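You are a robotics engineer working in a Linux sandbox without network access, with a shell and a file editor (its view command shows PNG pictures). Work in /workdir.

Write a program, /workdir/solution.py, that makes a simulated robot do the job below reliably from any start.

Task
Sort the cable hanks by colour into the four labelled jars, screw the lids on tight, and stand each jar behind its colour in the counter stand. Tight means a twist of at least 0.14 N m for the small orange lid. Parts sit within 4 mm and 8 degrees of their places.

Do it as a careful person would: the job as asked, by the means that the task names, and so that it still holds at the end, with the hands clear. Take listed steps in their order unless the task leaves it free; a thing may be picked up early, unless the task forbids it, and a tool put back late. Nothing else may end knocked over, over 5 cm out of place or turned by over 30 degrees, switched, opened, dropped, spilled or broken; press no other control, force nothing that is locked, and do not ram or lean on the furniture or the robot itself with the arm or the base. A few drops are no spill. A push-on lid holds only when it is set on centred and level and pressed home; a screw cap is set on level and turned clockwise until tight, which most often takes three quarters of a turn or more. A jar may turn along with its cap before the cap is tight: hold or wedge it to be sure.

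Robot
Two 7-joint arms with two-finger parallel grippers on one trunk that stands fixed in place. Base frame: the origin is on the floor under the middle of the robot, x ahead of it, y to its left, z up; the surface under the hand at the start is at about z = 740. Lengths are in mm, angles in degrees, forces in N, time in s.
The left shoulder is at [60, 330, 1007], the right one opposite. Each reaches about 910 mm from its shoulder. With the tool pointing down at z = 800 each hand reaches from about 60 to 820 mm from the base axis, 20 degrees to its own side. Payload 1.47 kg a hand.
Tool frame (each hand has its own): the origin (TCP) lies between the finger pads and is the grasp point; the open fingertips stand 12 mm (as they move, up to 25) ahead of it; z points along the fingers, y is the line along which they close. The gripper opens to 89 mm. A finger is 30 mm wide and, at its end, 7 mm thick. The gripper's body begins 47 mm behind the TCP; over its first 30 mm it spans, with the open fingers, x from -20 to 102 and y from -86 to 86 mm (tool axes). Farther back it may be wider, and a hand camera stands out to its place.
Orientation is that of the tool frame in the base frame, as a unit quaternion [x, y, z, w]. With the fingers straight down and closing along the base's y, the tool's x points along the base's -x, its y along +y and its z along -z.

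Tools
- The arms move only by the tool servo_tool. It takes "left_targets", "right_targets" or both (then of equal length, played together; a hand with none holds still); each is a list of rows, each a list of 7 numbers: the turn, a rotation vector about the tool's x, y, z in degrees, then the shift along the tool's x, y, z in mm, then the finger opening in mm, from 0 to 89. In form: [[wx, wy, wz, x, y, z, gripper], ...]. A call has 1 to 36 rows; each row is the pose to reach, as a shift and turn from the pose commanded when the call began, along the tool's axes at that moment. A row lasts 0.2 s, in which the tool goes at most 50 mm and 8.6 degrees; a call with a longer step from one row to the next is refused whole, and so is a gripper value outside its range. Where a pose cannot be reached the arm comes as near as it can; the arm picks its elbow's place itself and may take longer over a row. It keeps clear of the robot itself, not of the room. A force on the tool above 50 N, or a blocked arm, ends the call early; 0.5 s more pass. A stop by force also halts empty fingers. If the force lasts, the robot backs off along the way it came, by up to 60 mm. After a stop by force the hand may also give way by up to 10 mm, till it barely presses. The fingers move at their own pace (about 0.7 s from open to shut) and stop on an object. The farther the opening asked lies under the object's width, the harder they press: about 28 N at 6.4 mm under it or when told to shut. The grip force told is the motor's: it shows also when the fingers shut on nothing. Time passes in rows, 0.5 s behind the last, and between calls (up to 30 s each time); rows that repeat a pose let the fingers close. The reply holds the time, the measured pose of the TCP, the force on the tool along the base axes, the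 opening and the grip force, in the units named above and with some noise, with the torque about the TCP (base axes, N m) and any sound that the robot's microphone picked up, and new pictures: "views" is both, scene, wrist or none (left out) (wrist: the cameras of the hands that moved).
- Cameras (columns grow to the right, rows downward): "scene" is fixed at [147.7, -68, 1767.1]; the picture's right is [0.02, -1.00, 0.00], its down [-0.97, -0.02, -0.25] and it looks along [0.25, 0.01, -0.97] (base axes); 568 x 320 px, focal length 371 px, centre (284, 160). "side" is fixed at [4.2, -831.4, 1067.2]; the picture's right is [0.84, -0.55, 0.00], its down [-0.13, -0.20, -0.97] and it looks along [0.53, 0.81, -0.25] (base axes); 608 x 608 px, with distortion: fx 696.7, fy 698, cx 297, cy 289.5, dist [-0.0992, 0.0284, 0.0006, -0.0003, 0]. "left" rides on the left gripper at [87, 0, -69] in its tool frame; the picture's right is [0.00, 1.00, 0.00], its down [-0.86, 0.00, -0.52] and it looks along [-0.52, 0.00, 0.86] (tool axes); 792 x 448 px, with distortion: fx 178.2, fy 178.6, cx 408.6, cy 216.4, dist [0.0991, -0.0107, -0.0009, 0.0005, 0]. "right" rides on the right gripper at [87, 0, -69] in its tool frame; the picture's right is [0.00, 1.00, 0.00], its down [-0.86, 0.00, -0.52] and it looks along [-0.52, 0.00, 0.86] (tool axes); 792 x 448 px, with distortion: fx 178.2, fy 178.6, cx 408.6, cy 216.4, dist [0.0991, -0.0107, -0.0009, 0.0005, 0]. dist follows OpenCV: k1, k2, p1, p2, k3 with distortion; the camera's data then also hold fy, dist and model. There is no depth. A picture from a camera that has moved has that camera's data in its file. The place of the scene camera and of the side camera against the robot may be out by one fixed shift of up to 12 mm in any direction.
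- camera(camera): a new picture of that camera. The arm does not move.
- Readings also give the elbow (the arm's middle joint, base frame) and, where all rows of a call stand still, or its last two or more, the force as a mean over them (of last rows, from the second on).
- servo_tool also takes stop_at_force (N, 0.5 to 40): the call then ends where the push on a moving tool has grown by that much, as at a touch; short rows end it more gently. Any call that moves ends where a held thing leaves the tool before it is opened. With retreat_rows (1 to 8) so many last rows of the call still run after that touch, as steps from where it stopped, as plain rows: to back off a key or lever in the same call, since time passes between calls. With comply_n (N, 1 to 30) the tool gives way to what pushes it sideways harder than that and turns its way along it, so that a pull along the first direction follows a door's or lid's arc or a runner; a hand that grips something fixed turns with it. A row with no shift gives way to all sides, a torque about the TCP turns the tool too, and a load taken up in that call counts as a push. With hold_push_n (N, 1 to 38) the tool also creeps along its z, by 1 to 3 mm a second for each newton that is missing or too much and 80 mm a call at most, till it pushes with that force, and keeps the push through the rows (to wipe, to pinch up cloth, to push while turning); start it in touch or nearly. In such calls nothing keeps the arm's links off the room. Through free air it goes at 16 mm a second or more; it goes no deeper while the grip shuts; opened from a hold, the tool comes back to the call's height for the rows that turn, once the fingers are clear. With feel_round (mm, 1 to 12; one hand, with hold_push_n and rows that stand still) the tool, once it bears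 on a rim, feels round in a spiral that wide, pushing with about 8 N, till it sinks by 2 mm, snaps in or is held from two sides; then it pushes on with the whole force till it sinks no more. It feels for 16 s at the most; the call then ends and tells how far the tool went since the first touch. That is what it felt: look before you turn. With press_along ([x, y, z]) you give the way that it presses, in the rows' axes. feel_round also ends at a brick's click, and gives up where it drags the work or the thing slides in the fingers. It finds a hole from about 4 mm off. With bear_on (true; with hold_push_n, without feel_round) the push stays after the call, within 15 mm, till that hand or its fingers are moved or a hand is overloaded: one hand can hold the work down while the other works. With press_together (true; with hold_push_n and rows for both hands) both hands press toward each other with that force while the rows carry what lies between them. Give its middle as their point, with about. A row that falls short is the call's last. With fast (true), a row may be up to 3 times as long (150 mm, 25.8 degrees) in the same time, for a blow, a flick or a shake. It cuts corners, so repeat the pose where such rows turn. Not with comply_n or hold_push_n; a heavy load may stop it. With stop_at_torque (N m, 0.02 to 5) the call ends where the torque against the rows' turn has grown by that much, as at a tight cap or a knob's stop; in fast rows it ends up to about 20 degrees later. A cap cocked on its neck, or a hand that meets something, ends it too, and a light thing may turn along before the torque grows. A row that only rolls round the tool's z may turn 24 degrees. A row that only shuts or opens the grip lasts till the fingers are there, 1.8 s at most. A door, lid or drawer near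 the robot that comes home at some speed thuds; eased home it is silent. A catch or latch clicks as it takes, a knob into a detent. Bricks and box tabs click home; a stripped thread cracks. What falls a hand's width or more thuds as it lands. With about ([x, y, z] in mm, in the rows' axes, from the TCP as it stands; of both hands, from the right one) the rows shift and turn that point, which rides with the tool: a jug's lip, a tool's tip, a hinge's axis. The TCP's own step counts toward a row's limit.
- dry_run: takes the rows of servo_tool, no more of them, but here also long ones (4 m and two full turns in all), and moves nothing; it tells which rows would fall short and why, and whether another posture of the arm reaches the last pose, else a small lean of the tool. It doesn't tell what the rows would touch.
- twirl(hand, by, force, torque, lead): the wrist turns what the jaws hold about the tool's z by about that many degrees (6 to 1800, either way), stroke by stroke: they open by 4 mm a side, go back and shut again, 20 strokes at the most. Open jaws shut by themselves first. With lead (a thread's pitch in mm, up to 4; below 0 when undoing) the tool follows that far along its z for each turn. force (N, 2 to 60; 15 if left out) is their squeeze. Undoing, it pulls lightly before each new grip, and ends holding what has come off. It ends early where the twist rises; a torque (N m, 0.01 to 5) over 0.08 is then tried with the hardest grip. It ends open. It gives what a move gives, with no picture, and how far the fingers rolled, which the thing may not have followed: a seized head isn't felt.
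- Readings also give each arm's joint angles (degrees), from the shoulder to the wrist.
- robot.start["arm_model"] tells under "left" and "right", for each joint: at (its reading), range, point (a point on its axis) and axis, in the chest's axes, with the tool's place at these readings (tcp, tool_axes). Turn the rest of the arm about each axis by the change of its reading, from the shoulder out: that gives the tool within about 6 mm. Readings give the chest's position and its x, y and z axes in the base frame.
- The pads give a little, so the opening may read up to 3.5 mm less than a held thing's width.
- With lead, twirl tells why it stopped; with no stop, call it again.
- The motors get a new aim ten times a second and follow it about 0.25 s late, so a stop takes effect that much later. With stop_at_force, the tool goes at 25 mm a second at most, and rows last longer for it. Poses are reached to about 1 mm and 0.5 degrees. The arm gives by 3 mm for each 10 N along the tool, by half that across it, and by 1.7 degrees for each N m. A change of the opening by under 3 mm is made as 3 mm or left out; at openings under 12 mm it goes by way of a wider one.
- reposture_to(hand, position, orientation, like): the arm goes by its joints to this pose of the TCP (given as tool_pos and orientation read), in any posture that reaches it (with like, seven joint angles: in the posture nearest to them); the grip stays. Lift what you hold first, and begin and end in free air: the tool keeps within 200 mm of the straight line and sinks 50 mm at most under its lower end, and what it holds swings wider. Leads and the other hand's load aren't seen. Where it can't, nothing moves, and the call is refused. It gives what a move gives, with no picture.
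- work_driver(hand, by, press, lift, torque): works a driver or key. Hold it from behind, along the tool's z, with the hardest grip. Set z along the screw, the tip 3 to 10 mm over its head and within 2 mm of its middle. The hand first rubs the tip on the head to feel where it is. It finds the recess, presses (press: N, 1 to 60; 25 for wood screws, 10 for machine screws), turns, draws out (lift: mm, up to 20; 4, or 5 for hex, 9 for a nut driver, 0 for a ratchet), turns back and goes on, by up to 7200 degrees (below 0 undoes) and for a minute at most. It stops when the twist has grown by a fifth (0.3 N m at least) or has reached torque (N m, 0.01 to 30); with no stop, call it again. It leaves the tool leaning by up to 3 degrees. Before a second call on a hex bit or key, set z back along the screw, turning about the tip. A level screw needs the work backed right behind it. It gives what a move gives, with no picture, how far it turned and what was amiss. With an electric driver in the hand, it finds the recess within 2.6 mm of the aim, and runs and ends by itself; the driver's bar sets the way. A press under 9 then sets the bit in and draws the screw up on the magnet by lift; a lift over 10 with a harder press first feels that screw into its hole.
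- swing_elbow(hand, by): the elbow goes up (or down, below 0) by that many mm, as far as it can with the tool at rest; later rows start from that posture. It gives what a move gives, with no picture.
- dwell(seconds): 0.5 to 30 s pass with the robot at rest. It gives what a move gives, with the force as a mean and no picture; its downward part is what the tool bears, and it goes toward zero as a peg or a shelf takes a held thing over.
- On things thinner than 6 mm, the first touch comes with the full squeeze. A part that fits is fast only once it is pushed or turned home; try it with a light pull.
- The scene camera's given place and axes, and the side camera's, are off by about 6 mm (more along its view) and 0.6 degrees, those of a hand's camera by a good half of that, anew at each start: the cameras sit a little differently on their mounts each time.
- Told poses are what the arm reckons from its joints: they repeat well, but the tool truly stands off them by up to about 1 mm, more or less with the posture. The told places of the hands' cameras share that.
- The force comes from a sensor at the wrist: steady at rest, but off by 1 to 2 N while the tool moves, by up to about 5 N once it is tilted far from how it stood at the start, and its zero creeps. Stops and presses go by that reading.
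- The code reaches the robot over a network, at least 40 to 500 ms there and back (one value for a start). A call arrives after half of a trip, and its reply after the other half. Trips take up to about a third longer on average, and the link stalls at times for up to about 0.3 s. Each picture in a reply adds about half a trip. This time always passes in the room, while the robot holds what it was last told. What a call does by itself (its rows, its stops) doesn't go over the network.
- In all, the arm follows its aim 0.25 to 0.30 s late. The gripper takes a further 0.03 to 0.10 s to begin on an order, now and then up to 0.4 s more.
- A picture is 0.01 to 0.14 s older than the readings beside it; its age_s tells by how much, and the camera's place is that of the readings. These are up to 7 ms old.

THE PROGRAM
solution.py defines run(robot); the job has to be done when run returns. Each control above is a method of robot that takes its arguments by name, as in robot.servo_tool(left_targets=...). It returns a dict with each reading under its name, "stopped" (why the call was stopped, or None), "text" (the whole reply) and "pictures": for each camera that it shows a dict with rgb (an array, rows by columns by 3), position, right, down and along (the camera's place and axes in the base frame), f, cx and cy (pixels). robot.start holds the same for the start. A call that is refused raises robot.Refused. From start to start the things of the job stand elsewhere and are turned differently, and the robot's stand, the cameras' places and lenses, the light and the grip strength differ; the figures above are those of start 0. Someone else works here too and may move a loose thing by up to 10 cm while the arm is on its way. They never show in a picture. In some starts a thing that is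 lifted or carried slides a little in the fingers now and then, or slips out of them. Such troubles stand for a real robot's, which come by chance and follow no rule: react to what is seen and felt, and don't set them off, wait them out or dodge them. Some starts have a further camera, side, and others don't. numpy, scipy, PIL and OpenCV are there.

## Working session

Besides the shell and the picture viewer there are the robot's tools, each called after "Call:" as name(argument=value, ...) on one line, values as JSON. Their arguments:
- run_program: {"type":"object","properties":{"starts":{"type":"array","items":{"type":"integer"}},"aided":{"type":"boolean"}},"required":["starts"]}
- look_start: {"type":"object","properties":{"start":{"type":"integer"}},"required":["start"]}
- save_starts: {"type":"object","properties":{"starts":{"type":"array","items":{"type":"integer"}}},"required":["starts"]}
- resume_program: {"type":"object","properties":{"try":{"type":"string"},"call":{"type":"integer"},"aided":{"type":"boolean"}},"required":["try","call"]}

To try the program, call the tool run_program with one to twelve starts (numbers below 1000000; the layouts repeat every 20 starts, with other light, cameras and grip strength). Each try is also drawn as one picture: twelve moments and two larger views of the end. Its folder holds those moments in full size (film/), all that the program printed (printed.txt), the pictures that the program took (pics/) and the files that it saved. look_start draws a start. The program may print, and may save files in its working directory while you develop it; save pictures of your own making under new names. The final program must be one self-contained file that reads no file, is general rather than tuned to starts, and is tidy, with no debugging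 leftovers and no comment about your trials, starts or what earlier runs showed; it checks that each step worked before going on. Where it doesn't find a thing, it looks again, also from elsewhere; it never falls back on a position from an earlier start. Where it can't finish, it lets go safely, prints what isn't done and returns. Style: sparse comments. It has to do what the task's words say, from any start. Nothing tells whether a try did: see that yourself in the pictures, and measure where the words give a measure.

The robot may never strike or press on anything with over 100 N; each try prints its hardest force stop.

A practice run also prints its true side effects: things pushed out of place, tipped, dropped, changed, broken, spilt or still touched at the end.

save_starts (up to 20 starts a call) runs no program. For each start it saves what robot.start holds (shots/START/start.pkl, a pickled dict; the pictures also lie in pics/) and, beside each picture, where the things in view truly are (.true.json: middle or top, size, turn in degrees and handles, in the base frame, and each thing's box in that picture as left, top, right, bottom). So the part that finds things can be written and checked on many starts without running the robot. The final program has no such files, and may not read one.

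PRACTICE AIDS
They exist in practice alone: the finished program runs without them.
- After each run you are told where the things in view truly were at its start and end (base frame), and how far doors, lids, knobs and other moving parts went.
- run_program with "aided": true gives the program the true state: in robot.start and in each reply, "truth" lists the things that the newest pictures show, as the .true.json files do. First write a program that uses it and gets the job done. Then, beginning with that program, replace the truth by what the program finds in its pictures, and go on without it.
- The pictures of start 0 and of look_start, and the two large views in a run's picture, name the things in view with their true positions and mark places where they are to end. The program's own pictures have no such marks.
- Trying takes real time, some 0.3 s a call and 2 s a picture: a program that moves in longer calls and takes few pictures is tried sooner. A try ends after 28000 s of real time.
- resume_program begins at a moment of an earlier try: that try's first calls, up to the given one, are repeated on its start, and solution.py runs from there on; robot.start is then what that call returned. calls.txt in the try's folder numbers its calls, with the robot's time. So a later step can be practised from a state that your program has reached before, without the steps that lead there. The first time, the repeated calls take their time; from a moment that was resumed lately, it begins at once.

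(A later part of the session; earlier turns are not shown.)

Call:
run_program(starts=[320,327,332], aided=true)

```text
start 320: the program ran to its end; ended at 1479 s after 758 calls; force stops 0; side effects: none; picture: runs/019_start320/film.png
truly, at the start (base frame, mm): white labelled jar middle [473.0, -260.0, 818.0], turned -90.0 degrees; white cable hank middle [444.0, 255.0, 762.0], turned 94.0 degrees; white cable hank middle [506.0, -385.0, 762.0], turned 94.0 degrees; pink labelled jar middle [473.0, 130.0, 818.0], turned -65.0 degrees; pink cable hank middle [320.0, 255.0, 762.0], turned 94.0 degrees; pink cable hank middle [382.0, -385.0, 762.0], turned 94.0 degrees; green labelled jar middle [418.0, -165.0, 818.0], turned -40.0 degrees; green cable hank middle [506.0, 255.0, 762.0], turned 94.0 degrees; green cable hank middle [320.0, -385.0, 762.0], turned 94.0 degrees; blue labelled jar middle [418.0, 35.0, 818.0], turned -15.0 degrees; blue cable hank middle [382.0, 255.0, 762.0], turned 94.0 degrees; blue cable hank middle [444.0, -385.0, 762.0], turned 94.0 degrees; small orange lid middle [328.0, 70.0, 756.0], turned 90.0 degrees; small orange lid middle [328.0, -20.0, 756.0], turned 120.0 degrees; small orange lid middle [316.0, -126.0, 756.0], turned 83.0 degrees; small orange lid middle [328.0, -200.0, 756.0], turned -180.0 degrees
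truly, at the end (base frame, mm): white labelled jar middle [549.0, 49.0, 826.0], turned -165.0 degrees; white cable hank middle [560.0, 42.0, 817.0], turned -41.0 degrees; white cable hank middle [547.0, 50.0, 814.0], turned 141.0 degrees; pink labelled jar middle [548.0, -28.0, 826.0], turned -95.0 degrees; pink cable hank middle [541.0, -21.0, 815.0], turned -32.0 degrees; pink cable hank middle [555.0, -26.0, 817.0], turned -12.0 degrees; green labelled jar middle [548.0, -102.0, 826.0], turned -62.0 degrees; green cable hank middle [558.0, -102.0, 816.0], turned -16.0 degrees; green cable hank middle [540.0, -103.0, 814.0], turned -9.0 degrees; blue labelled jar middle [548.0, -178.0, 826.0], turned 14.0 degrees; blue cable hank middle [537.0, -171.0, 816.0], turned 165.0 degrees; blue cable hank middle [552.0, -174.0, 815.0], turned -16.0 degrees; small orange lid middle [548.0, -28.0, 891.0], turned 154.0 degrees; small orange lid middle [548.0, -178.0, 891.0], turned -113.0 degrees; small orange lid middle [548.0, -102.0, 891.0], turned -125.0 degrees; small orange lid middle [549.0, 49.0, 891.0], turned 122.0 degrees
Setback: something slipped out of the right hand.
Setback: the lid has moved.
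Setback: something slipped out of the right hand.

start 327: the program ran to its end; ended at 1153 s after 583 calls; force stops 0; side effects: none; picture: runs/019_start327/film.png
truly, at the start (base frame, mm): white labelled jar middle [574.0, -319.0, 818.0], turned -90.0 degrees; white cable hank middle [544.0, 205.0, 762.0], turned 94.0 degrees; white cable hank middle [606.0, -435.0, 762.0], turned 94.0 degrees; pink labelled jar middle [573.0, 80.0, 818.0], turned -65.0 degrees; pink cable hank middle [420.0, 205.0, 762.0], turned 94.0 degrees; pink cable hank middle [482.0, -435.0, 762.0], turned 94.0 degrees; green labelled jar middle [524.0, -229.0, 818.0], turned 81.0 degrees; green cable hank middle [606.0, 205.0, 762.0], turned 94.0 degrees; green cable hank middle [420.0, -435.0, 762.0], turned 94.0 degrees; blue labelled jar middle [518.0, -15.0, 818.0], turned -15.0 degrees; blue cable hank middle [482.0, 205.0, 762.0], turned 94.0 degrees; blue cable hank middle [544.0, -435.0, 762.0], turned 94.0 degrees; small orange lid middle [428.0, 20.0, 756.0], turned 90.0 degrees; small orange lid middle [428.0, -70.0, 756.0], turned 120.0 degrees; small orange lid middle [428.0, -160.0, 756.0], turned 150.0 degrees; small orange lid middle [428.0, -250.0, 756.0], turned -180.0 degrees
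truly, at the end (base frame, mm): white labelled jar middle [648.0, -2.0, 826.0], turned -120.0 degrees; white cable hank middle [653.0, 5.0, 815.0], turned -120.0 degrees; white cable hank middle [653.0, -10.0, 817.0], turned -108.0 degrees; pink labelled jar middle [649.0, -77.0, 826.0], turned -92.0 degrees; pink cable hank middle [639.0, -71.0, 815.0], turned -28.0 degrees; pink cable hank middle [655.0, -74.0, 816.0], turned -13.0 degrees; green labelled jar middle [648.0, -152.0, 826.0], turned 58.0 degrees; green cable hank middle [651.0, -141.0, 815.0], turned -102.0 degrees; green cable hank middle [654.0, -157.0, 817.0], turned -69.0 degrees; blue labelled jar middle [648.0, -229.0, 826.0], turned 32.0 degrees; blue cable hank middle [638.0, -221.0, 816.0], turned 159.0 degrees; blue cable hank middle [651.0, -229.0, 814.0], turned -24.0 degrees; small orange lid middle [649.0, -77.0, 891.0], turned 51.0 degrees; small orange lid middle [648.0, -229.0, 891.0], turned -155.0 degrees; small orange lid middle [648.0, -2.0, 891.0], turned -47.0 degrees; small orange lid middle [648.0, -152.0, 891.0], turned -138.0 degrees

start 332: the program ran to its end; ended at 1121 s after 598 calls; force stops 0; side effects: none; picture: runs/019_start332/film.png
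truly, at the start (base frame, mm): white labelled jar middle [573.0, -110.0, 818.0], turned -90.0 degrees; white cable hank middle [544.0, 405.0, 762.0], turned 94.0 degrees; white cable hank middle [606.0, -235.0, 762.0], turned 94.0 degrees; pink labelled jar middle [563.0, 295.0, 818.0], turned 76.0 degrees; pink cable hank middle [420.0, 405.0, 762.0], turned 94.0 degrees; pink cable hank middle [482.0, -235.0, 762.0], turned 94.0 degrees; green labelled jar middle [518.0, -15.0, 818.0], turned -40.0 degrees; green cable hank middle [606.0, 405.0, 762.0], turned 94.0 degrees; green cable hank middle [420.0, -235.0, 762.0], turned 94.0 degrees; blue labelled jar middle [518.0, 185.0, 818.0], turned -15.0 degrees; blue cable hank middle [482.0, 405.0, 762.0], turned 94.0 degrees; blue cable hank middle [544.0, -235.0, 762.0], turned 94.0 degrees; small orange lid middle [428.0, 220.0, 756.0], turned 90.0 degrees; small orange lid middle [428.0, 130.0, 756.0], turned 120.0 degrees; small orange lid middle [428.0, 40.0, 756.0], turned 150.0 degrees; small orange lid middle [428.0, -50.0, 756.0], turned -180.0 degrees
truly, at the end (base frame, mm): white labelled jar middle [572.0, -109.0, 818.0], turned -88.0 degrees; white cable hank middle [565.0, -101.0, 807.0], turned -51.0 degrees; white cable hank middle [580.0, -109.0, 809.0], turned -52.0 degrees; pink labelled jar middle [563.0, 295.0, 818.0], turned 76.0 degrees; pink cable hank middle [558.0, 300.0, 808.0], turned 34.0 degrees; pink cable hank middle [573.0, 304.0, 808.0], turned 31.0 degrees; green labelled jar middle [518.0, -16.0, 818.0], turned -46.0 degrees; green cable hank middle [519.0, -3.0, 808.0], turned 97.0 degrees; green cable hank middle [523.0, -17.0, 808.0], turned -86.0 degrees; blue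 labelled jar middle [519.0, 184.0, 818.0], turned -11.0 degrees; blue cable hank middle [508.0, 180.0, 808.0], turned 34.0 degrees; blue cable hank middle [521.0, 189.0, 808.0], turned 28.0 degrees; small orange lid middle [519.0, 184.0, 883.0], turned -82.0 degrees; small orange lid middle [518.0, -16.0, 883.0], turned 12.0 degrees; small orange lid middle [518.0, -494.0, 748.0], turned 144.0 degrees; small orange lid middle [572.0, -109.0, 883.0], turned 5.0 degrees
Setback: something slipped out of the right hand.
Setback: something slipped out of the right hand.
Setback: no lid can be brought to a jar that is held.
Setback: no lid can be brought to a jar that is held.
Setback: no lid can be brought to a jar that is held.
Setback: no lid can be brought to a jar that is held.
Setback: no lid can be brought to a jar that is held.
Setback: no lid can be brought to a jar that is held.
Not done: the white jar is not in the stand.
Not done: the lid of the pink jar is not tight.
Not done: the pink jar is not in the stand.
Not done: the green jar is not in the stand.
Not done: the blue jar is not in the stand.
```

```bash
cd /workdir; for s in 320 327 332; do echo == $s; grep -nE "PRINT|INJECT|LAID|UPTURNED|LIDS|SCREWED" runs/019_start$s/log.txt | cut -c1-150 | head -40; done; n=$(grep -n "INJECT flip" runs/019_start327/log.txt | cut -d: -f1); sed -n "$n,+50p" runs/019_start327/log.txt | cut -c1-210
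```

```text
== 320
26:   LIDS [-0.4 -0.4 -2.4] [0.1 -0.5 -2.1] [-0.6 -0.3 -1.4] [-0.3 0.4 -1.7]
230:   LIDS [-0.3 -0.2 -2.7] [-0.2 -0.9 -2.1] [-0.2 -0.4 -1.0] [-0.3 -0.1 -1.5]
242:INJECT flip
271:   LAID [548 414 756] [549.0, 413.0, 748.0] 180
352:   SCREWED pink 446 [473.0, 129.0, 883.0]
430:   SCREWED green 449 [419.0, -165.0, 883.0]
476:INJECT lid 8
479:PRINT Setback: something slipped out of the right hand.
507:   LIDS [-1.3 -1.8 0.3] [-1.2 -10.9 4.1]
532:   SEE lid [547.9 413.0 753.8] axis [-1.1 -1.1] UPTURNED err [-0.9 0.2 -2.2] true tilt 180
533:PRINT Setback: the lid has moved.
574:   LIDS [-1.3 -1.6 -0.1] [-3.1 -4.8 3.2]
581:   SEE lid [547.9 413.4 753.6] axis [-1.1 0.5] UPTURNED err [-1.0 0.4 -2.4] true tilt 180
607:   LAID [323 -65 764] [323.0, -65.0, 756.0] 0
679:   SCREWED blue 446 [383.0, 182.0, 883.0]
696:   SEE lid [402.8 -221.9 762.3] axis [0.3 0.6] UPTURNED err [-0.2 0.1 -1.7] true tilt 180
735:   LAID [343 -15 764] [343.0, -15.0, 756.0] 0
776:INJECT lid 2
779:PRINT Setback: something slipped out of the right hand.
807:   LIDS [-0.4 6.0 4.2]
814:   SEE lid [371.6 -494.8 754.5] axis [-0.9 0.2] UPTURNED err [-1.3 -0.8 -1.5] true tilt 180
845:   LAID [547 -545 756] [548.0, -546.0, 748.0] 0
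924:   SCREWED white 447 [464.0, -314.0, 883.0]
952:   LIDS
1129:   LIDS
== 327
26:   LIDS [-0.0 0.1 -0.9] [-0.8 -0.6 -1.2] [-0.3 -0.9 -0.9] [-0.3 -0.2 -1.0]
232:   LIDS [0.3 -0.0 -0.1] [-0.5 -1.5 -0.6] [-0.2 -0.8 -0.9] [-0.1 -0.3 -0.7]
327:   SCREWED pink 450 [572.0, 77.0, 883.0]
422:   SCREWED blue 451 [521.0, -22.0, 883.0]
437:INJECT flip
460:   LAID [569 -595 756] [569.0, -596.0, 748.0] 180
533:   SCREWED green 445 [524.0, -233.0, 883.0]
563:   SEE lid [568.7 -596.1 754.1] axis [-1.2 -0.5] UPTURNED err [-0.2 -0.1 -1.9] true tilt 180
589:   LAID [569 -595 756] [568.0, -594.0, 748.0] 0
669:   SCREWED white 446 [461.0, -319.0, 883.0]
697:   LIDS
895:   LIDS
== 332
26:   LIDS [-1.4 0.8 0.5] [-0.6 0.6 -0.5] [-1.5 0.6 -1.3] [0.1 0.7 -1.1]
215:   LIDS [-1.1 0.9 -0.1] [0.6 1.2 -1.1] [-0.2 0.6 -0.8] [-0.0 0.9 -1.0]
226:INJECT flip
227:INJECT lid 10
230:PRINT Setback: something slipped out of the right hand.
255:   LIDS [-0.1 0.1 -1.1] [-1.4 0.7 -0.1] [-0.4 0.5 -0.4] [-0.1 0.5 -0.7]
278:PRINT Setback: something slipped out of the right hand.
323:   LIDS [-1.4 0.1 0.0] [0.9 0.3 -0.8] [-0.0 0.2 -0.7]
418:   SCREWED white 447 [573.0, -109.0, 883.0]
510:   SCREWED green 452 [519.0, -16.0, 883.0]
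594:   SCREWED blue 443 [519.0, 184.0, 883.0]
601:PRINT Setback: no lid can be brought to a jar that is held.
623:   LIDS
627:PRINT Setback: no lid can be brought to a jar that is held.
666:   LIDS
670:PRINT Setback: no lid can be brought to a jar that is held.
708:   LIDS
712:PRINT Setback: no lid can be brought to a jar that is held.
750:   LIDS
754:PRINT Setback: no lid can be brought to a jar that is held.
793:   LIDS
797:PRINT Setback: no lid can be brought to a jar that is held.
798:PRINT Not done: the white jar is not in the stand.
799:PRINT Not done: the lid of the pink jar is not tight.
800:PRINT Not done: the pink jar is not in the stand.
801:PRINT Not done: the green jar is not in the stand.
802:PRINT Not done: the blue jar is not in the stand.
INJECT flip
292 t599.9 cap_jar/lay_lid/go r [568.2 -594.2 789.3 39.8 -0.1] q [-7 35 -23 103 18 46 -79] F [-0.1 -0.6 0.0] T [0.09 0.00 0.00] w 58.8 
      > small orange lid [568.0 -595.0 775.0] yaw 90.0 tilt 0 rel [-1 0 14]
293 t602.6 lay_lid/set_down/go r [567.4 -593.8 762.2 39.8 -0.1] q [-8 38 -22 103 19 43 -80] F [0.0 -0.6 0.2] T [0.08 0.02 0.00] w 58.8 ["stopped in row 8 (right hand): the force on the tool changed by as much a
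      > small orange lid [567.0 -594.0 748.0] yaw 90.0 tilt 0 rel [-0 -0 14]
294 t604.6 set_down/let_go/fingers r [567.4 -594.0 762.1 39.9 -0.1] q [-8 38 -22 103 19 43 -80] F [0.0 -0.1 -0.3] T [0.03 0.02 0.00] w 68.0 
295 t606.5 cap_jar/lay_lid/go r [568.3 -594.7 766.7 39.8 -34.8] q [6 55 -33 80 -2 69 -58] F [0.2 -0.9 -0.2] T [0.09 0.05 -0.07] w 68.0 
296 t607.7 lay_lid/close_on/fingers r [568.3 -595.0 767.1 39.9 -34.8] q [6 55 -33 80 -2 69 -58] F [0.3 -1.1 0.3] T [0.12 0.05 -0.09] w 58.8 
297 t611.9 cap_jar/lay_lid/go r [554.8 -607.4 788.0 40.1 54.8] q [-46 37 -0 107 70 60 -138] F [-0.7 -0.1 -0.8] T [0.06 -0.11 -0.05] w 58.8 
      > small orange lid [569.0 -595.0 787.0] yaw 130.0 tilt 90 rel [10 -0 16]
298 t614.1 lay_lid/set_down/go r [554.6 -607.8 770.1 40.1 54.8] q [-46 40 -0 106 71 60 -139] F [0.0 0.1 -0.5] T [0.05 -0.08 -0.02] w 58.8 ["stopped in row 6 (right hand): the force on the tool changed by as muc
      > small orange lid [569.0 -596.0 769.0] yaw 130.0 tilt 90 rel [10 0 16]
299 t615.3 set_down/let_go/fingers r [554.6 -607.8 770.1 40.1 54.8] q [-46 40 -0 106 71 60 -139] F [-0.1 -0.1 -0.7] T [0.06 -0.06 0.01] w 68.0 
300 t618.6 cap_jar/lay_lid/go r [582.2 -582.5 777.0 40.1 -34.7] q [8 56 -34 77 -1 72 -57] F [0.1 -1.0 0.1] T [0.13 0.02 -0.08] w 68.0 
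301 t619.8 lay_lid/close_on/fingers r [582.1 -582.6 777.5 40.1 -34.7] q [8 56 -34 77 -1 72 -58] F [-0.1 -1.0 1.2] T [0.14 0.00 -0.07] w 59.2 
      > small orange lid [568.0 -594.0 770.0] yaw 130.0 tilt 91 rel [-11 -0 16]
302 t623.6 cap_jar/lay_lid/go r [563.5 -599.9 805.2 40.0 54.8] q [-43 35 -2 108 71 61 -136] F [-1.1 -0.5 -1.5] T [0.16 -0.21 -0.04] w 59.2 
      > small orange lid [570.0 -595.0 787.0] yaw 177.0 tilt 179 rel [-10 0 17]
303 t626.8 lay_lid/set_down/go r [563.1 -600.5 766.3 40.0 54.6] q [-44 40 -1 106 73 59 -140] F [-0.8 -0.1 -0.2] T [0.04 -0.12 -0.06] w 59.2 ["stopped in row 11 (right hand): the force on the tool changed by as 
      > small orange lid [569.0 -595.0 748.0] yaw 177.0 tilt 179 rel [-10 -0 17]
304 t628.0 set_down/let_go/fingers r [562.8 -599.6 766.5 40.0 54.6] q [-44 40 -1 106 73 59 -140] F [-0.5 -0.1 -0.4] T [0.04 -0.07 -0.03] w 74.0 
305 t630.2 lay_lid/rest/go r [562.9 -601.4 1037.1 39.9 54.6] q [-43 14 -5 102 59 74 -110] F [-0.6 -0.4 -1.2] T [0.12 -0.12 -0.01] w 74.0 
306 t632.7 lay_lid/rest/unwind r [427.3 -604.4 1037.8 0.0 -0.1] q [-8 -4 -28 110 -2 74 -35] F [-0.2 -0.8 -0.4] T [0.12 -0.02 -0.01] w 74.0 
   LAID [569 -595 756] [569.0, -596.0, 748.0] 180
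   HOLD 0.1s green left
307 t638.6 take_lid/pick_lid/go r [429.3 -249.3 803.4 -120.0 0.1] q [-0 0 12 148 -0 32 132] F [-0.6 -1.1 -0.9] T [0.17 -0.11 0.00] w 78.0 
308 t0.0 PIC pick_lid-see_lid r
   SEE lid [427.5 -249.5 762.1] axis [0.5 0.2]  err [-0.6 0.5 -1.9] true tilt 0
309 t640.1 pick_lid/grasp/go r [427.0 -250.5 802.9 -119.9 0.1] q [-0 0 12 148 -0 32 132] F [-0.4 -0.1 -0.2] T [0.01 -0.04 0.00] w 78.0 
310 t642.3 grasp/lower/go r [428.0 -250.0 770.7 -119.9 0.1] q [0 6 12 148 -3 26 134] F [-0.2 -0.2 -0.3] T [0.03 -0.01 0.00] w 78.0 
311 t643.7 grasp/close_on/fingers r [427.9 -250.0 770.7 -119.9 -0.3] q [-0 6 12 148 -2 26 133] F [-0.1 -0.4 -0.2] T [0.07 0.00 -0.01] w 58.4 
312 t645.7 cap_jar/rest/go r [427.0 -248.2 1037.2 -119.9 0.1] q [-0 -20 11 125 4 75 129] F [0.0 -0.4 -0.9] T [0.07 0.00 0.00] w 58.4 
      > small orange lid [427.0 -248.0 1023.0] yaw -180.0 tilt 1 rel [-0 0 14]
313 t649.9 cap_jar/rest/unwind r [428.3 -605.1 1038.1 -0.1 -0.1] q [-8 -4 -27 110 -2 74 -35] F [0.0 -0.2 -0.5] T [0.03 0.02 0.00] w 58.4 
      > small orange lid [428.0 -605.0 1023.0] yaw -60.0 tilt 1 rel [-0 -0 15]
314 t654.1 cap_jar/hold_jar/go l [468.9 -223.5 1004.4 -8.5 15.0] q [45 39 21 61 -26 74 58] F [0.7 0.1 0.6] T [0.01 0.12 -0.02] w 80.0 
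315 t0.0 PIC hold_jar-see_jar l
   SEE jar green [523.5 -232.6] err [-0.5 -0.6]
316 t657.6 cap_jar/hold_jar/go l [517.6 -232.0 938.4 -8.4 80.1] q [68 38 -6 94 -105 56 134] F [0.5 -0.1 0.7] T [0.06 0.10 -0.01] w 80.0 
317 t663.4 hold_jar/lower/go l [517.3 -232.3 814.2 -8.4 80.2] q [68 54 -5 88 -109 59 146] F [0.8 0.1 0.3] T [0.05 0.06 -0.04] w 80.0 
318 t665.3 cap_jar/hold_jar/fingers l [517.4 -232.0 814.5 -8.3 80.0] q [68 53 -5 88 -109 59 145] F [0.5 0.1 0.3] T [0.04 0.06 -0.02] w 53.2 
      > green cable hank [521.0 -224.0 807.0] yaw -65.0 tilt 170 rel [-7 -8 4]
319 t667.9 cap_jar/seat_lid/go r [461.6 -277.5 1002.7 36.8 -0.0] q [15 -14 -7 125 -2 68 -28] F [-0.1 -0.7 -0.5] T [0.11 0.00 0.00] w 58.4 
      > small orange lid [461.0 -277.0 988.0] yaw -23.0 tilt 1 rel [-0 -1 15]
320 t0.0 PIC seat_lid-see_jar r
   SEE jar green [524.1 -233.2] err [0.1 -0.2]
321 t670.0 seat_lid/level_load/go r [524.5 -233.5 947.6 36.2 -0.1] q [16 2 -5 118 -0 60 -24] F [-0.5 -0.3 0.0] T [0.04 -0.06 0.01] w 58.4 
      > small orange lid [524.0 -234.0 933.0] yaw -24.0 tilt 0 rel [-1 0 15]
322 t0.0 PIC level_load-see_lid r
   SEE lid [524.5 -233.9 939.1] axis [0.1 -0.4]  err [0.5 0.1 -1.9] true tilt 0
323 t672.7 insert/lower/go r [524.5 -233.2 917.4 36.7 -0.0] q [16 4 -5 121 1 55 -26] F [0.0 -0.1 -0.5] T [0.01 0.01 0.00] w 58.4 
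```

```bash
cd /workdir; sed -n "224,232p;256,284p" runs/019_start332/log.txt | cut -c1-230; echo; sed -n "474,480p;507p;528,534p;774,780p" runs/019_start320/log.txt | cut -c1-200
```

```text
144 t293.5 grasp/lower/go r [428.8 40.7 769.6 100.0 -0.1] q [30 28 15 116 -11 38 -47] F [-0.1 0.0 0.0] T [-0.01 -0.03 0.02] w 77.7 
145 t294.7 grasp/close_on/fingers r [428.4 40.1 769.5 100.0 0.1] q [30 28 15 116 -11 38 -47] F [0.1 0.4 -0.1] T [-0.01 -0.01 0.02] w 58.8 
INJECT flip
INJECT lid 10
146 t300.4 cap_jar/lay_lid/go r [422.7 -164.2 911.2 120.0 0.2] q [16 -10 8 137 2 52 -97] F [0.2 0.2 0.0] T [-0.04 0.03 0.01] w 0.0 
      > small orange lid [421.0 -156.0 756.0] yaw 172.0 tilt 0 rel [7 2 155]
PRINT Setback: something slipped out of the right hand.
147 t301.5 recover/withdraw/fingers r [422.7 -164.2 911.2 120.0 0.2] q [16 -10 8 137 2 52 -97] F [0.2 0.2 0.0] T [-0.05 0.04 0.00] w 14.1 
148 t302.7 withdraw/rest/go r [422.4 -163.2 1037.3 120.0 0.3] q [16 -16 7 122 2 74 -97] F [-0.2 -0.3 -0.4] T [0.03 -0.04 0.01] w 14.1 
   HANKS 0
168 t343.0 cap_jar/rest/go r [537.7 -63.6 1037.5 -105.7 0.0] q [44 14 -17 88 4 78 132] F [0.0 0.3 -0.2] T [-0.05 0.00 0.01] w 14.1 
169 t346.6 cap_jar/rest/unwind r [426.4 -404.6 1037.5 0.1 -0.0] q [-2 -21 -8 126 -3 75 -9] F [0.0 0.1 0.0] T [-0.03 0.00 0.01] w 14.1 
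   HOLD 0.6s white left
170 t351.5 take_lid/pick_lid/go r [421.2 -154.5 802.9 59.8 -0.1] q [18 4 8 143 -1 33 -33] F [0.2 0.2 0.2] T [-0.04 0.02 0.01] w 78.1 
171 t0.0 PIC pick_lid-see_lid r
   SEE lid [421.8 -156.4 761.6] axis [-0.9 1.1]  err [1.0 -0.5 -2.4] true tilt 0
172 t352.4 pick_lid/grasp/go r [422.1 -156.9 801.9 59.7 -0.1] q [18 4 7 143 -1 33 -33] F [0.2 0.1 -0.1] T [-0.02 0.03 0.01] w 78.1 
173 t354.4 grasp/lower/go r [421.7 -156.1 770.5 60.3 0.2] q [18 10 7 144 -3 26 -32] F [0.1 0.2 0.1] T [-0.03 0.01 0.01] w 78.1 
174 t355.7 grasp/close_on/fingers r [421.6 -156.0 769.4 60.3 0.2] q [18 10 7 144 -3 26 -32] F [0.0 0.1 0.2] T [-0.03 0.01 0.01] w 58.8 
175 t357.5 cap_jar/rest/go r [422.3 -157.0 1038.3 60.3 0.5] q [17 -15 7 121 2 74 -37] F [0.0 -0.1 -0.4] T [0.00 0.00 0.01] w 58.8 
      > small orange lid [422.0 -157.0 1026.0] yaw 172.0 tilt 1 rel [-0 -0 12]
176 t358.9 cap_jar/rest/unwind r [426.5 -405.4 1037.9 0.0 0.1] q [-3 -20 -7 126 -2 75 -9] F [0.3 0.1 -0.1] T [-0.03 0.03 0.01] w 58.8 
      > small orange lid [426.0 -405.0 1025.0] yaw 112.0 tilt 0 rel [-1 -0 13]
177 t363.6 cap_jar/hold_jar/go l [523.8 -134.0 1005.2 25.4 14.8] q [45 35 8 64 -19 78 80] F [-0.1 -0.4 -0.3] T [0.06 -0.02 0.02] w 79.5 
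178 t0.0 PIC hold_jar-see_jar l
   SEE jar white [572.6 -110.0] err [-0.4 1.0]
179 t366.7 cap_jar/hold_jar/go l [568.1 -112.5 937.9 25.3 80.0] q [72 45 -16 84 -75 74 126] F [0.2 -0.4 0.0] T [-0.01 -0.01 0.10] w 79.5 
180 t372.3 hold_jar/lower/go l [566.8 -113.1 815.1 25.4 79.8] q [71 60 -15 79 -75 72 136] F [0.1 -0.5 -0.1] T [-0.01 -0.01 0.11] w 79.5 
181 t374.1 cap_jar/hold_jar/fingers l [566.7 -113.3 815.3 25.4 79.8] q [71 60 -15 79 -75 72 136] F [-0.1 -0.5 0.1] T [0.00 -0.02 0.11] w 53.6 
182 t375.6 cap_jar/seat_lid/go r [497.9 -313.2 1023.9 33.8 -0.1] q [6 -8 -3 116 -1 72 -31] F [-0.8 -0.8 0.5] T [0.07 -0.09 0.00] w 0.0 ['heard: thud', 'stopped in row 5 (right hand): the held thing left the tool; the commanded pos
      > small orange lid [502.0 -434.0 771.0] yaw 174.0 tilt 104 rel [-64 102 253]
PRINT Setback: something slipped out of the right hand.
183 t376.6 recover/withdraw/fingers r [498.3 -313.4 1024.0 33.8 -0.2] q [6 -8 -3 116 -1 72 -31] F [-0.2 0.2 0.0] T [-0.05 -0.02 0.00] w 14.1 
      > small orange lid [518.0 -494.0 748.0] yaw 144.0 tilt 180 rel [-83 160 277]
184 t377.5 withdraw/rest/go r [498.0 -313.5 1038.7 33.9 -0.1] q [6 -8 -3 114 -1 74 -31] F [-0.2 0.1 0.0] T [-0.02 -0.03 0.02] w 14.1 
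185 t378.7 withdraw/rest/unwind r [426.1 -404.2 1038.2 -0.0 0.3] q [-3 -21 -7 126 -3 74 -9] F [-0.2 -0.1 -0.1] T [0.01 -0.02 0.01] w 14.1 
186 t380.2 recover/withdraw/fingers l [566.6 -113.1 815.3 25.4 79.8] q [71 60 -15 79 -75 72 136] F [0.0 -0.4 0.0] T [-0.01 -0.01 0.08] w 67.3 
187 t381.8 withdraw/rest/go l [567.1 -113.6 1037.7 25.3 79.7] q [73 37 -16 83 -75 76 117] F [0.1 -0.2 -0.2] T [0.00 -0.02 0.07] w 67.3 

322 t642.9 hold_jar/lower/go l [455.7 -16.5 814.2 1.6 80.2] q [17 43 47 134 -126 97 152] F [-0.6 -0.7 -0.1] T [0.01 -0.01 0.06] w 79.5 
323 t644.7 cap_jar/hold_jar/fingers l [455.5 -16.9 814.5 1.4 80.1] q [17 43 47 134 -126 98 152] F [-0.7 -0.5 0.2] T [0.02 0.01 0.03] w 53.6 
INJECT lid 8
324 t650.7 cap_jar/seat_lid/go r [422.8 -149.6 1013.4 39.3 0.1] q [21 -14 5 124 1 70 -14] F [0.0 0.1 -0.1] T [-0.01 0.01 -0.03] w 0.0 
      > small orange lid [403.0 -222.0 756.0] yaw 68.0 tilt 180 rel [-62 44 257]
PRINT Setback: something slipped out of the right hand.
325 t651.8 recover/withdraw/fingers r [422.8 -149.4 1013.4 39.3 0.1] q [21 -14 5 124 1 70 -14] F [-0.1 0.0 -0.3] T [0.00 -0.02 -0.03] w 14.1 
   LIDS [-1.3 -1.8 0.3] [-1.2 -10.9 4.1]
361 t730.1 set_jar_down/rest/unwind l [329.8 424.6 1037.6 0.2 0.1] q [-5 -39 -11 139 -7 80 -12] F [-0.4 -0.5 -0.5] T [0.09 -0.05 -0.02] w 75.8 
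   HOLD 5.2s blue right
362 t733.1 take_lid/pick_lid/go l [548.3 402.8 799.4 39.8 0.2] q [-5 19 -3 123 1 38 30] F [0.3 -0.2 -0.2] T [0.09 0.03 -0.01] w 76.2 
363 t0.0 PIC pick_lid-see_lid l
   SEE lid [547.9 413.0 753.8] axis [-1.1 -1.1] UPTURNED err [-0.9 0.2 -2.2] true tilt 180
PRINT Setback: the lid has moved.
364 t735.4 withdraw/rest/go l [548.0 403.0 1037.7 39.8 0.0] q [-4 3 -4 102 0 75 31] F [-0.1 -0.4 -0.2] T [0.08 0.00 -0.02] w 76.2 
529 t1068.5 cap_jar/hold_jar/fingers l [457.8 -310.6 814.5 -28.2 79.8] q [72 53 -6 88 -126 49 152] F [-0.7 0.3 0.7] T [0.03 0.06 -0.01] w 52.5 
      > white cable hank [475.0 -307.0 809.0] yaw 17.0 tilt 175 rel [-3 -11 14]
INJECT lid 2
530 t1071.8 cap_jar/seat_lid/go r [386.9 -374.3 1012.7 13.9 -0.2] q [4 -29 -9 136 -5 73 -17] F [-0.5 -0.7 -0.2] T [0.11 -0.07 -0.04] w 0.0 
      > small orange lid [373.0 -494.0 748.0] yaw -14.0 tilt 180 rel [-41 112 265]
PRINT Setback: something slipped out of the right hand.
531 t1073.3 recover/withdraw/fingers r [386.9 -374.3 1012.7 14.0 -0.2] q [4 -29 -9 136 -5 73 -17] F [-0.6 -0.9 -0.3] T [0.13 -0.08 -0.04] w 14.1 
```

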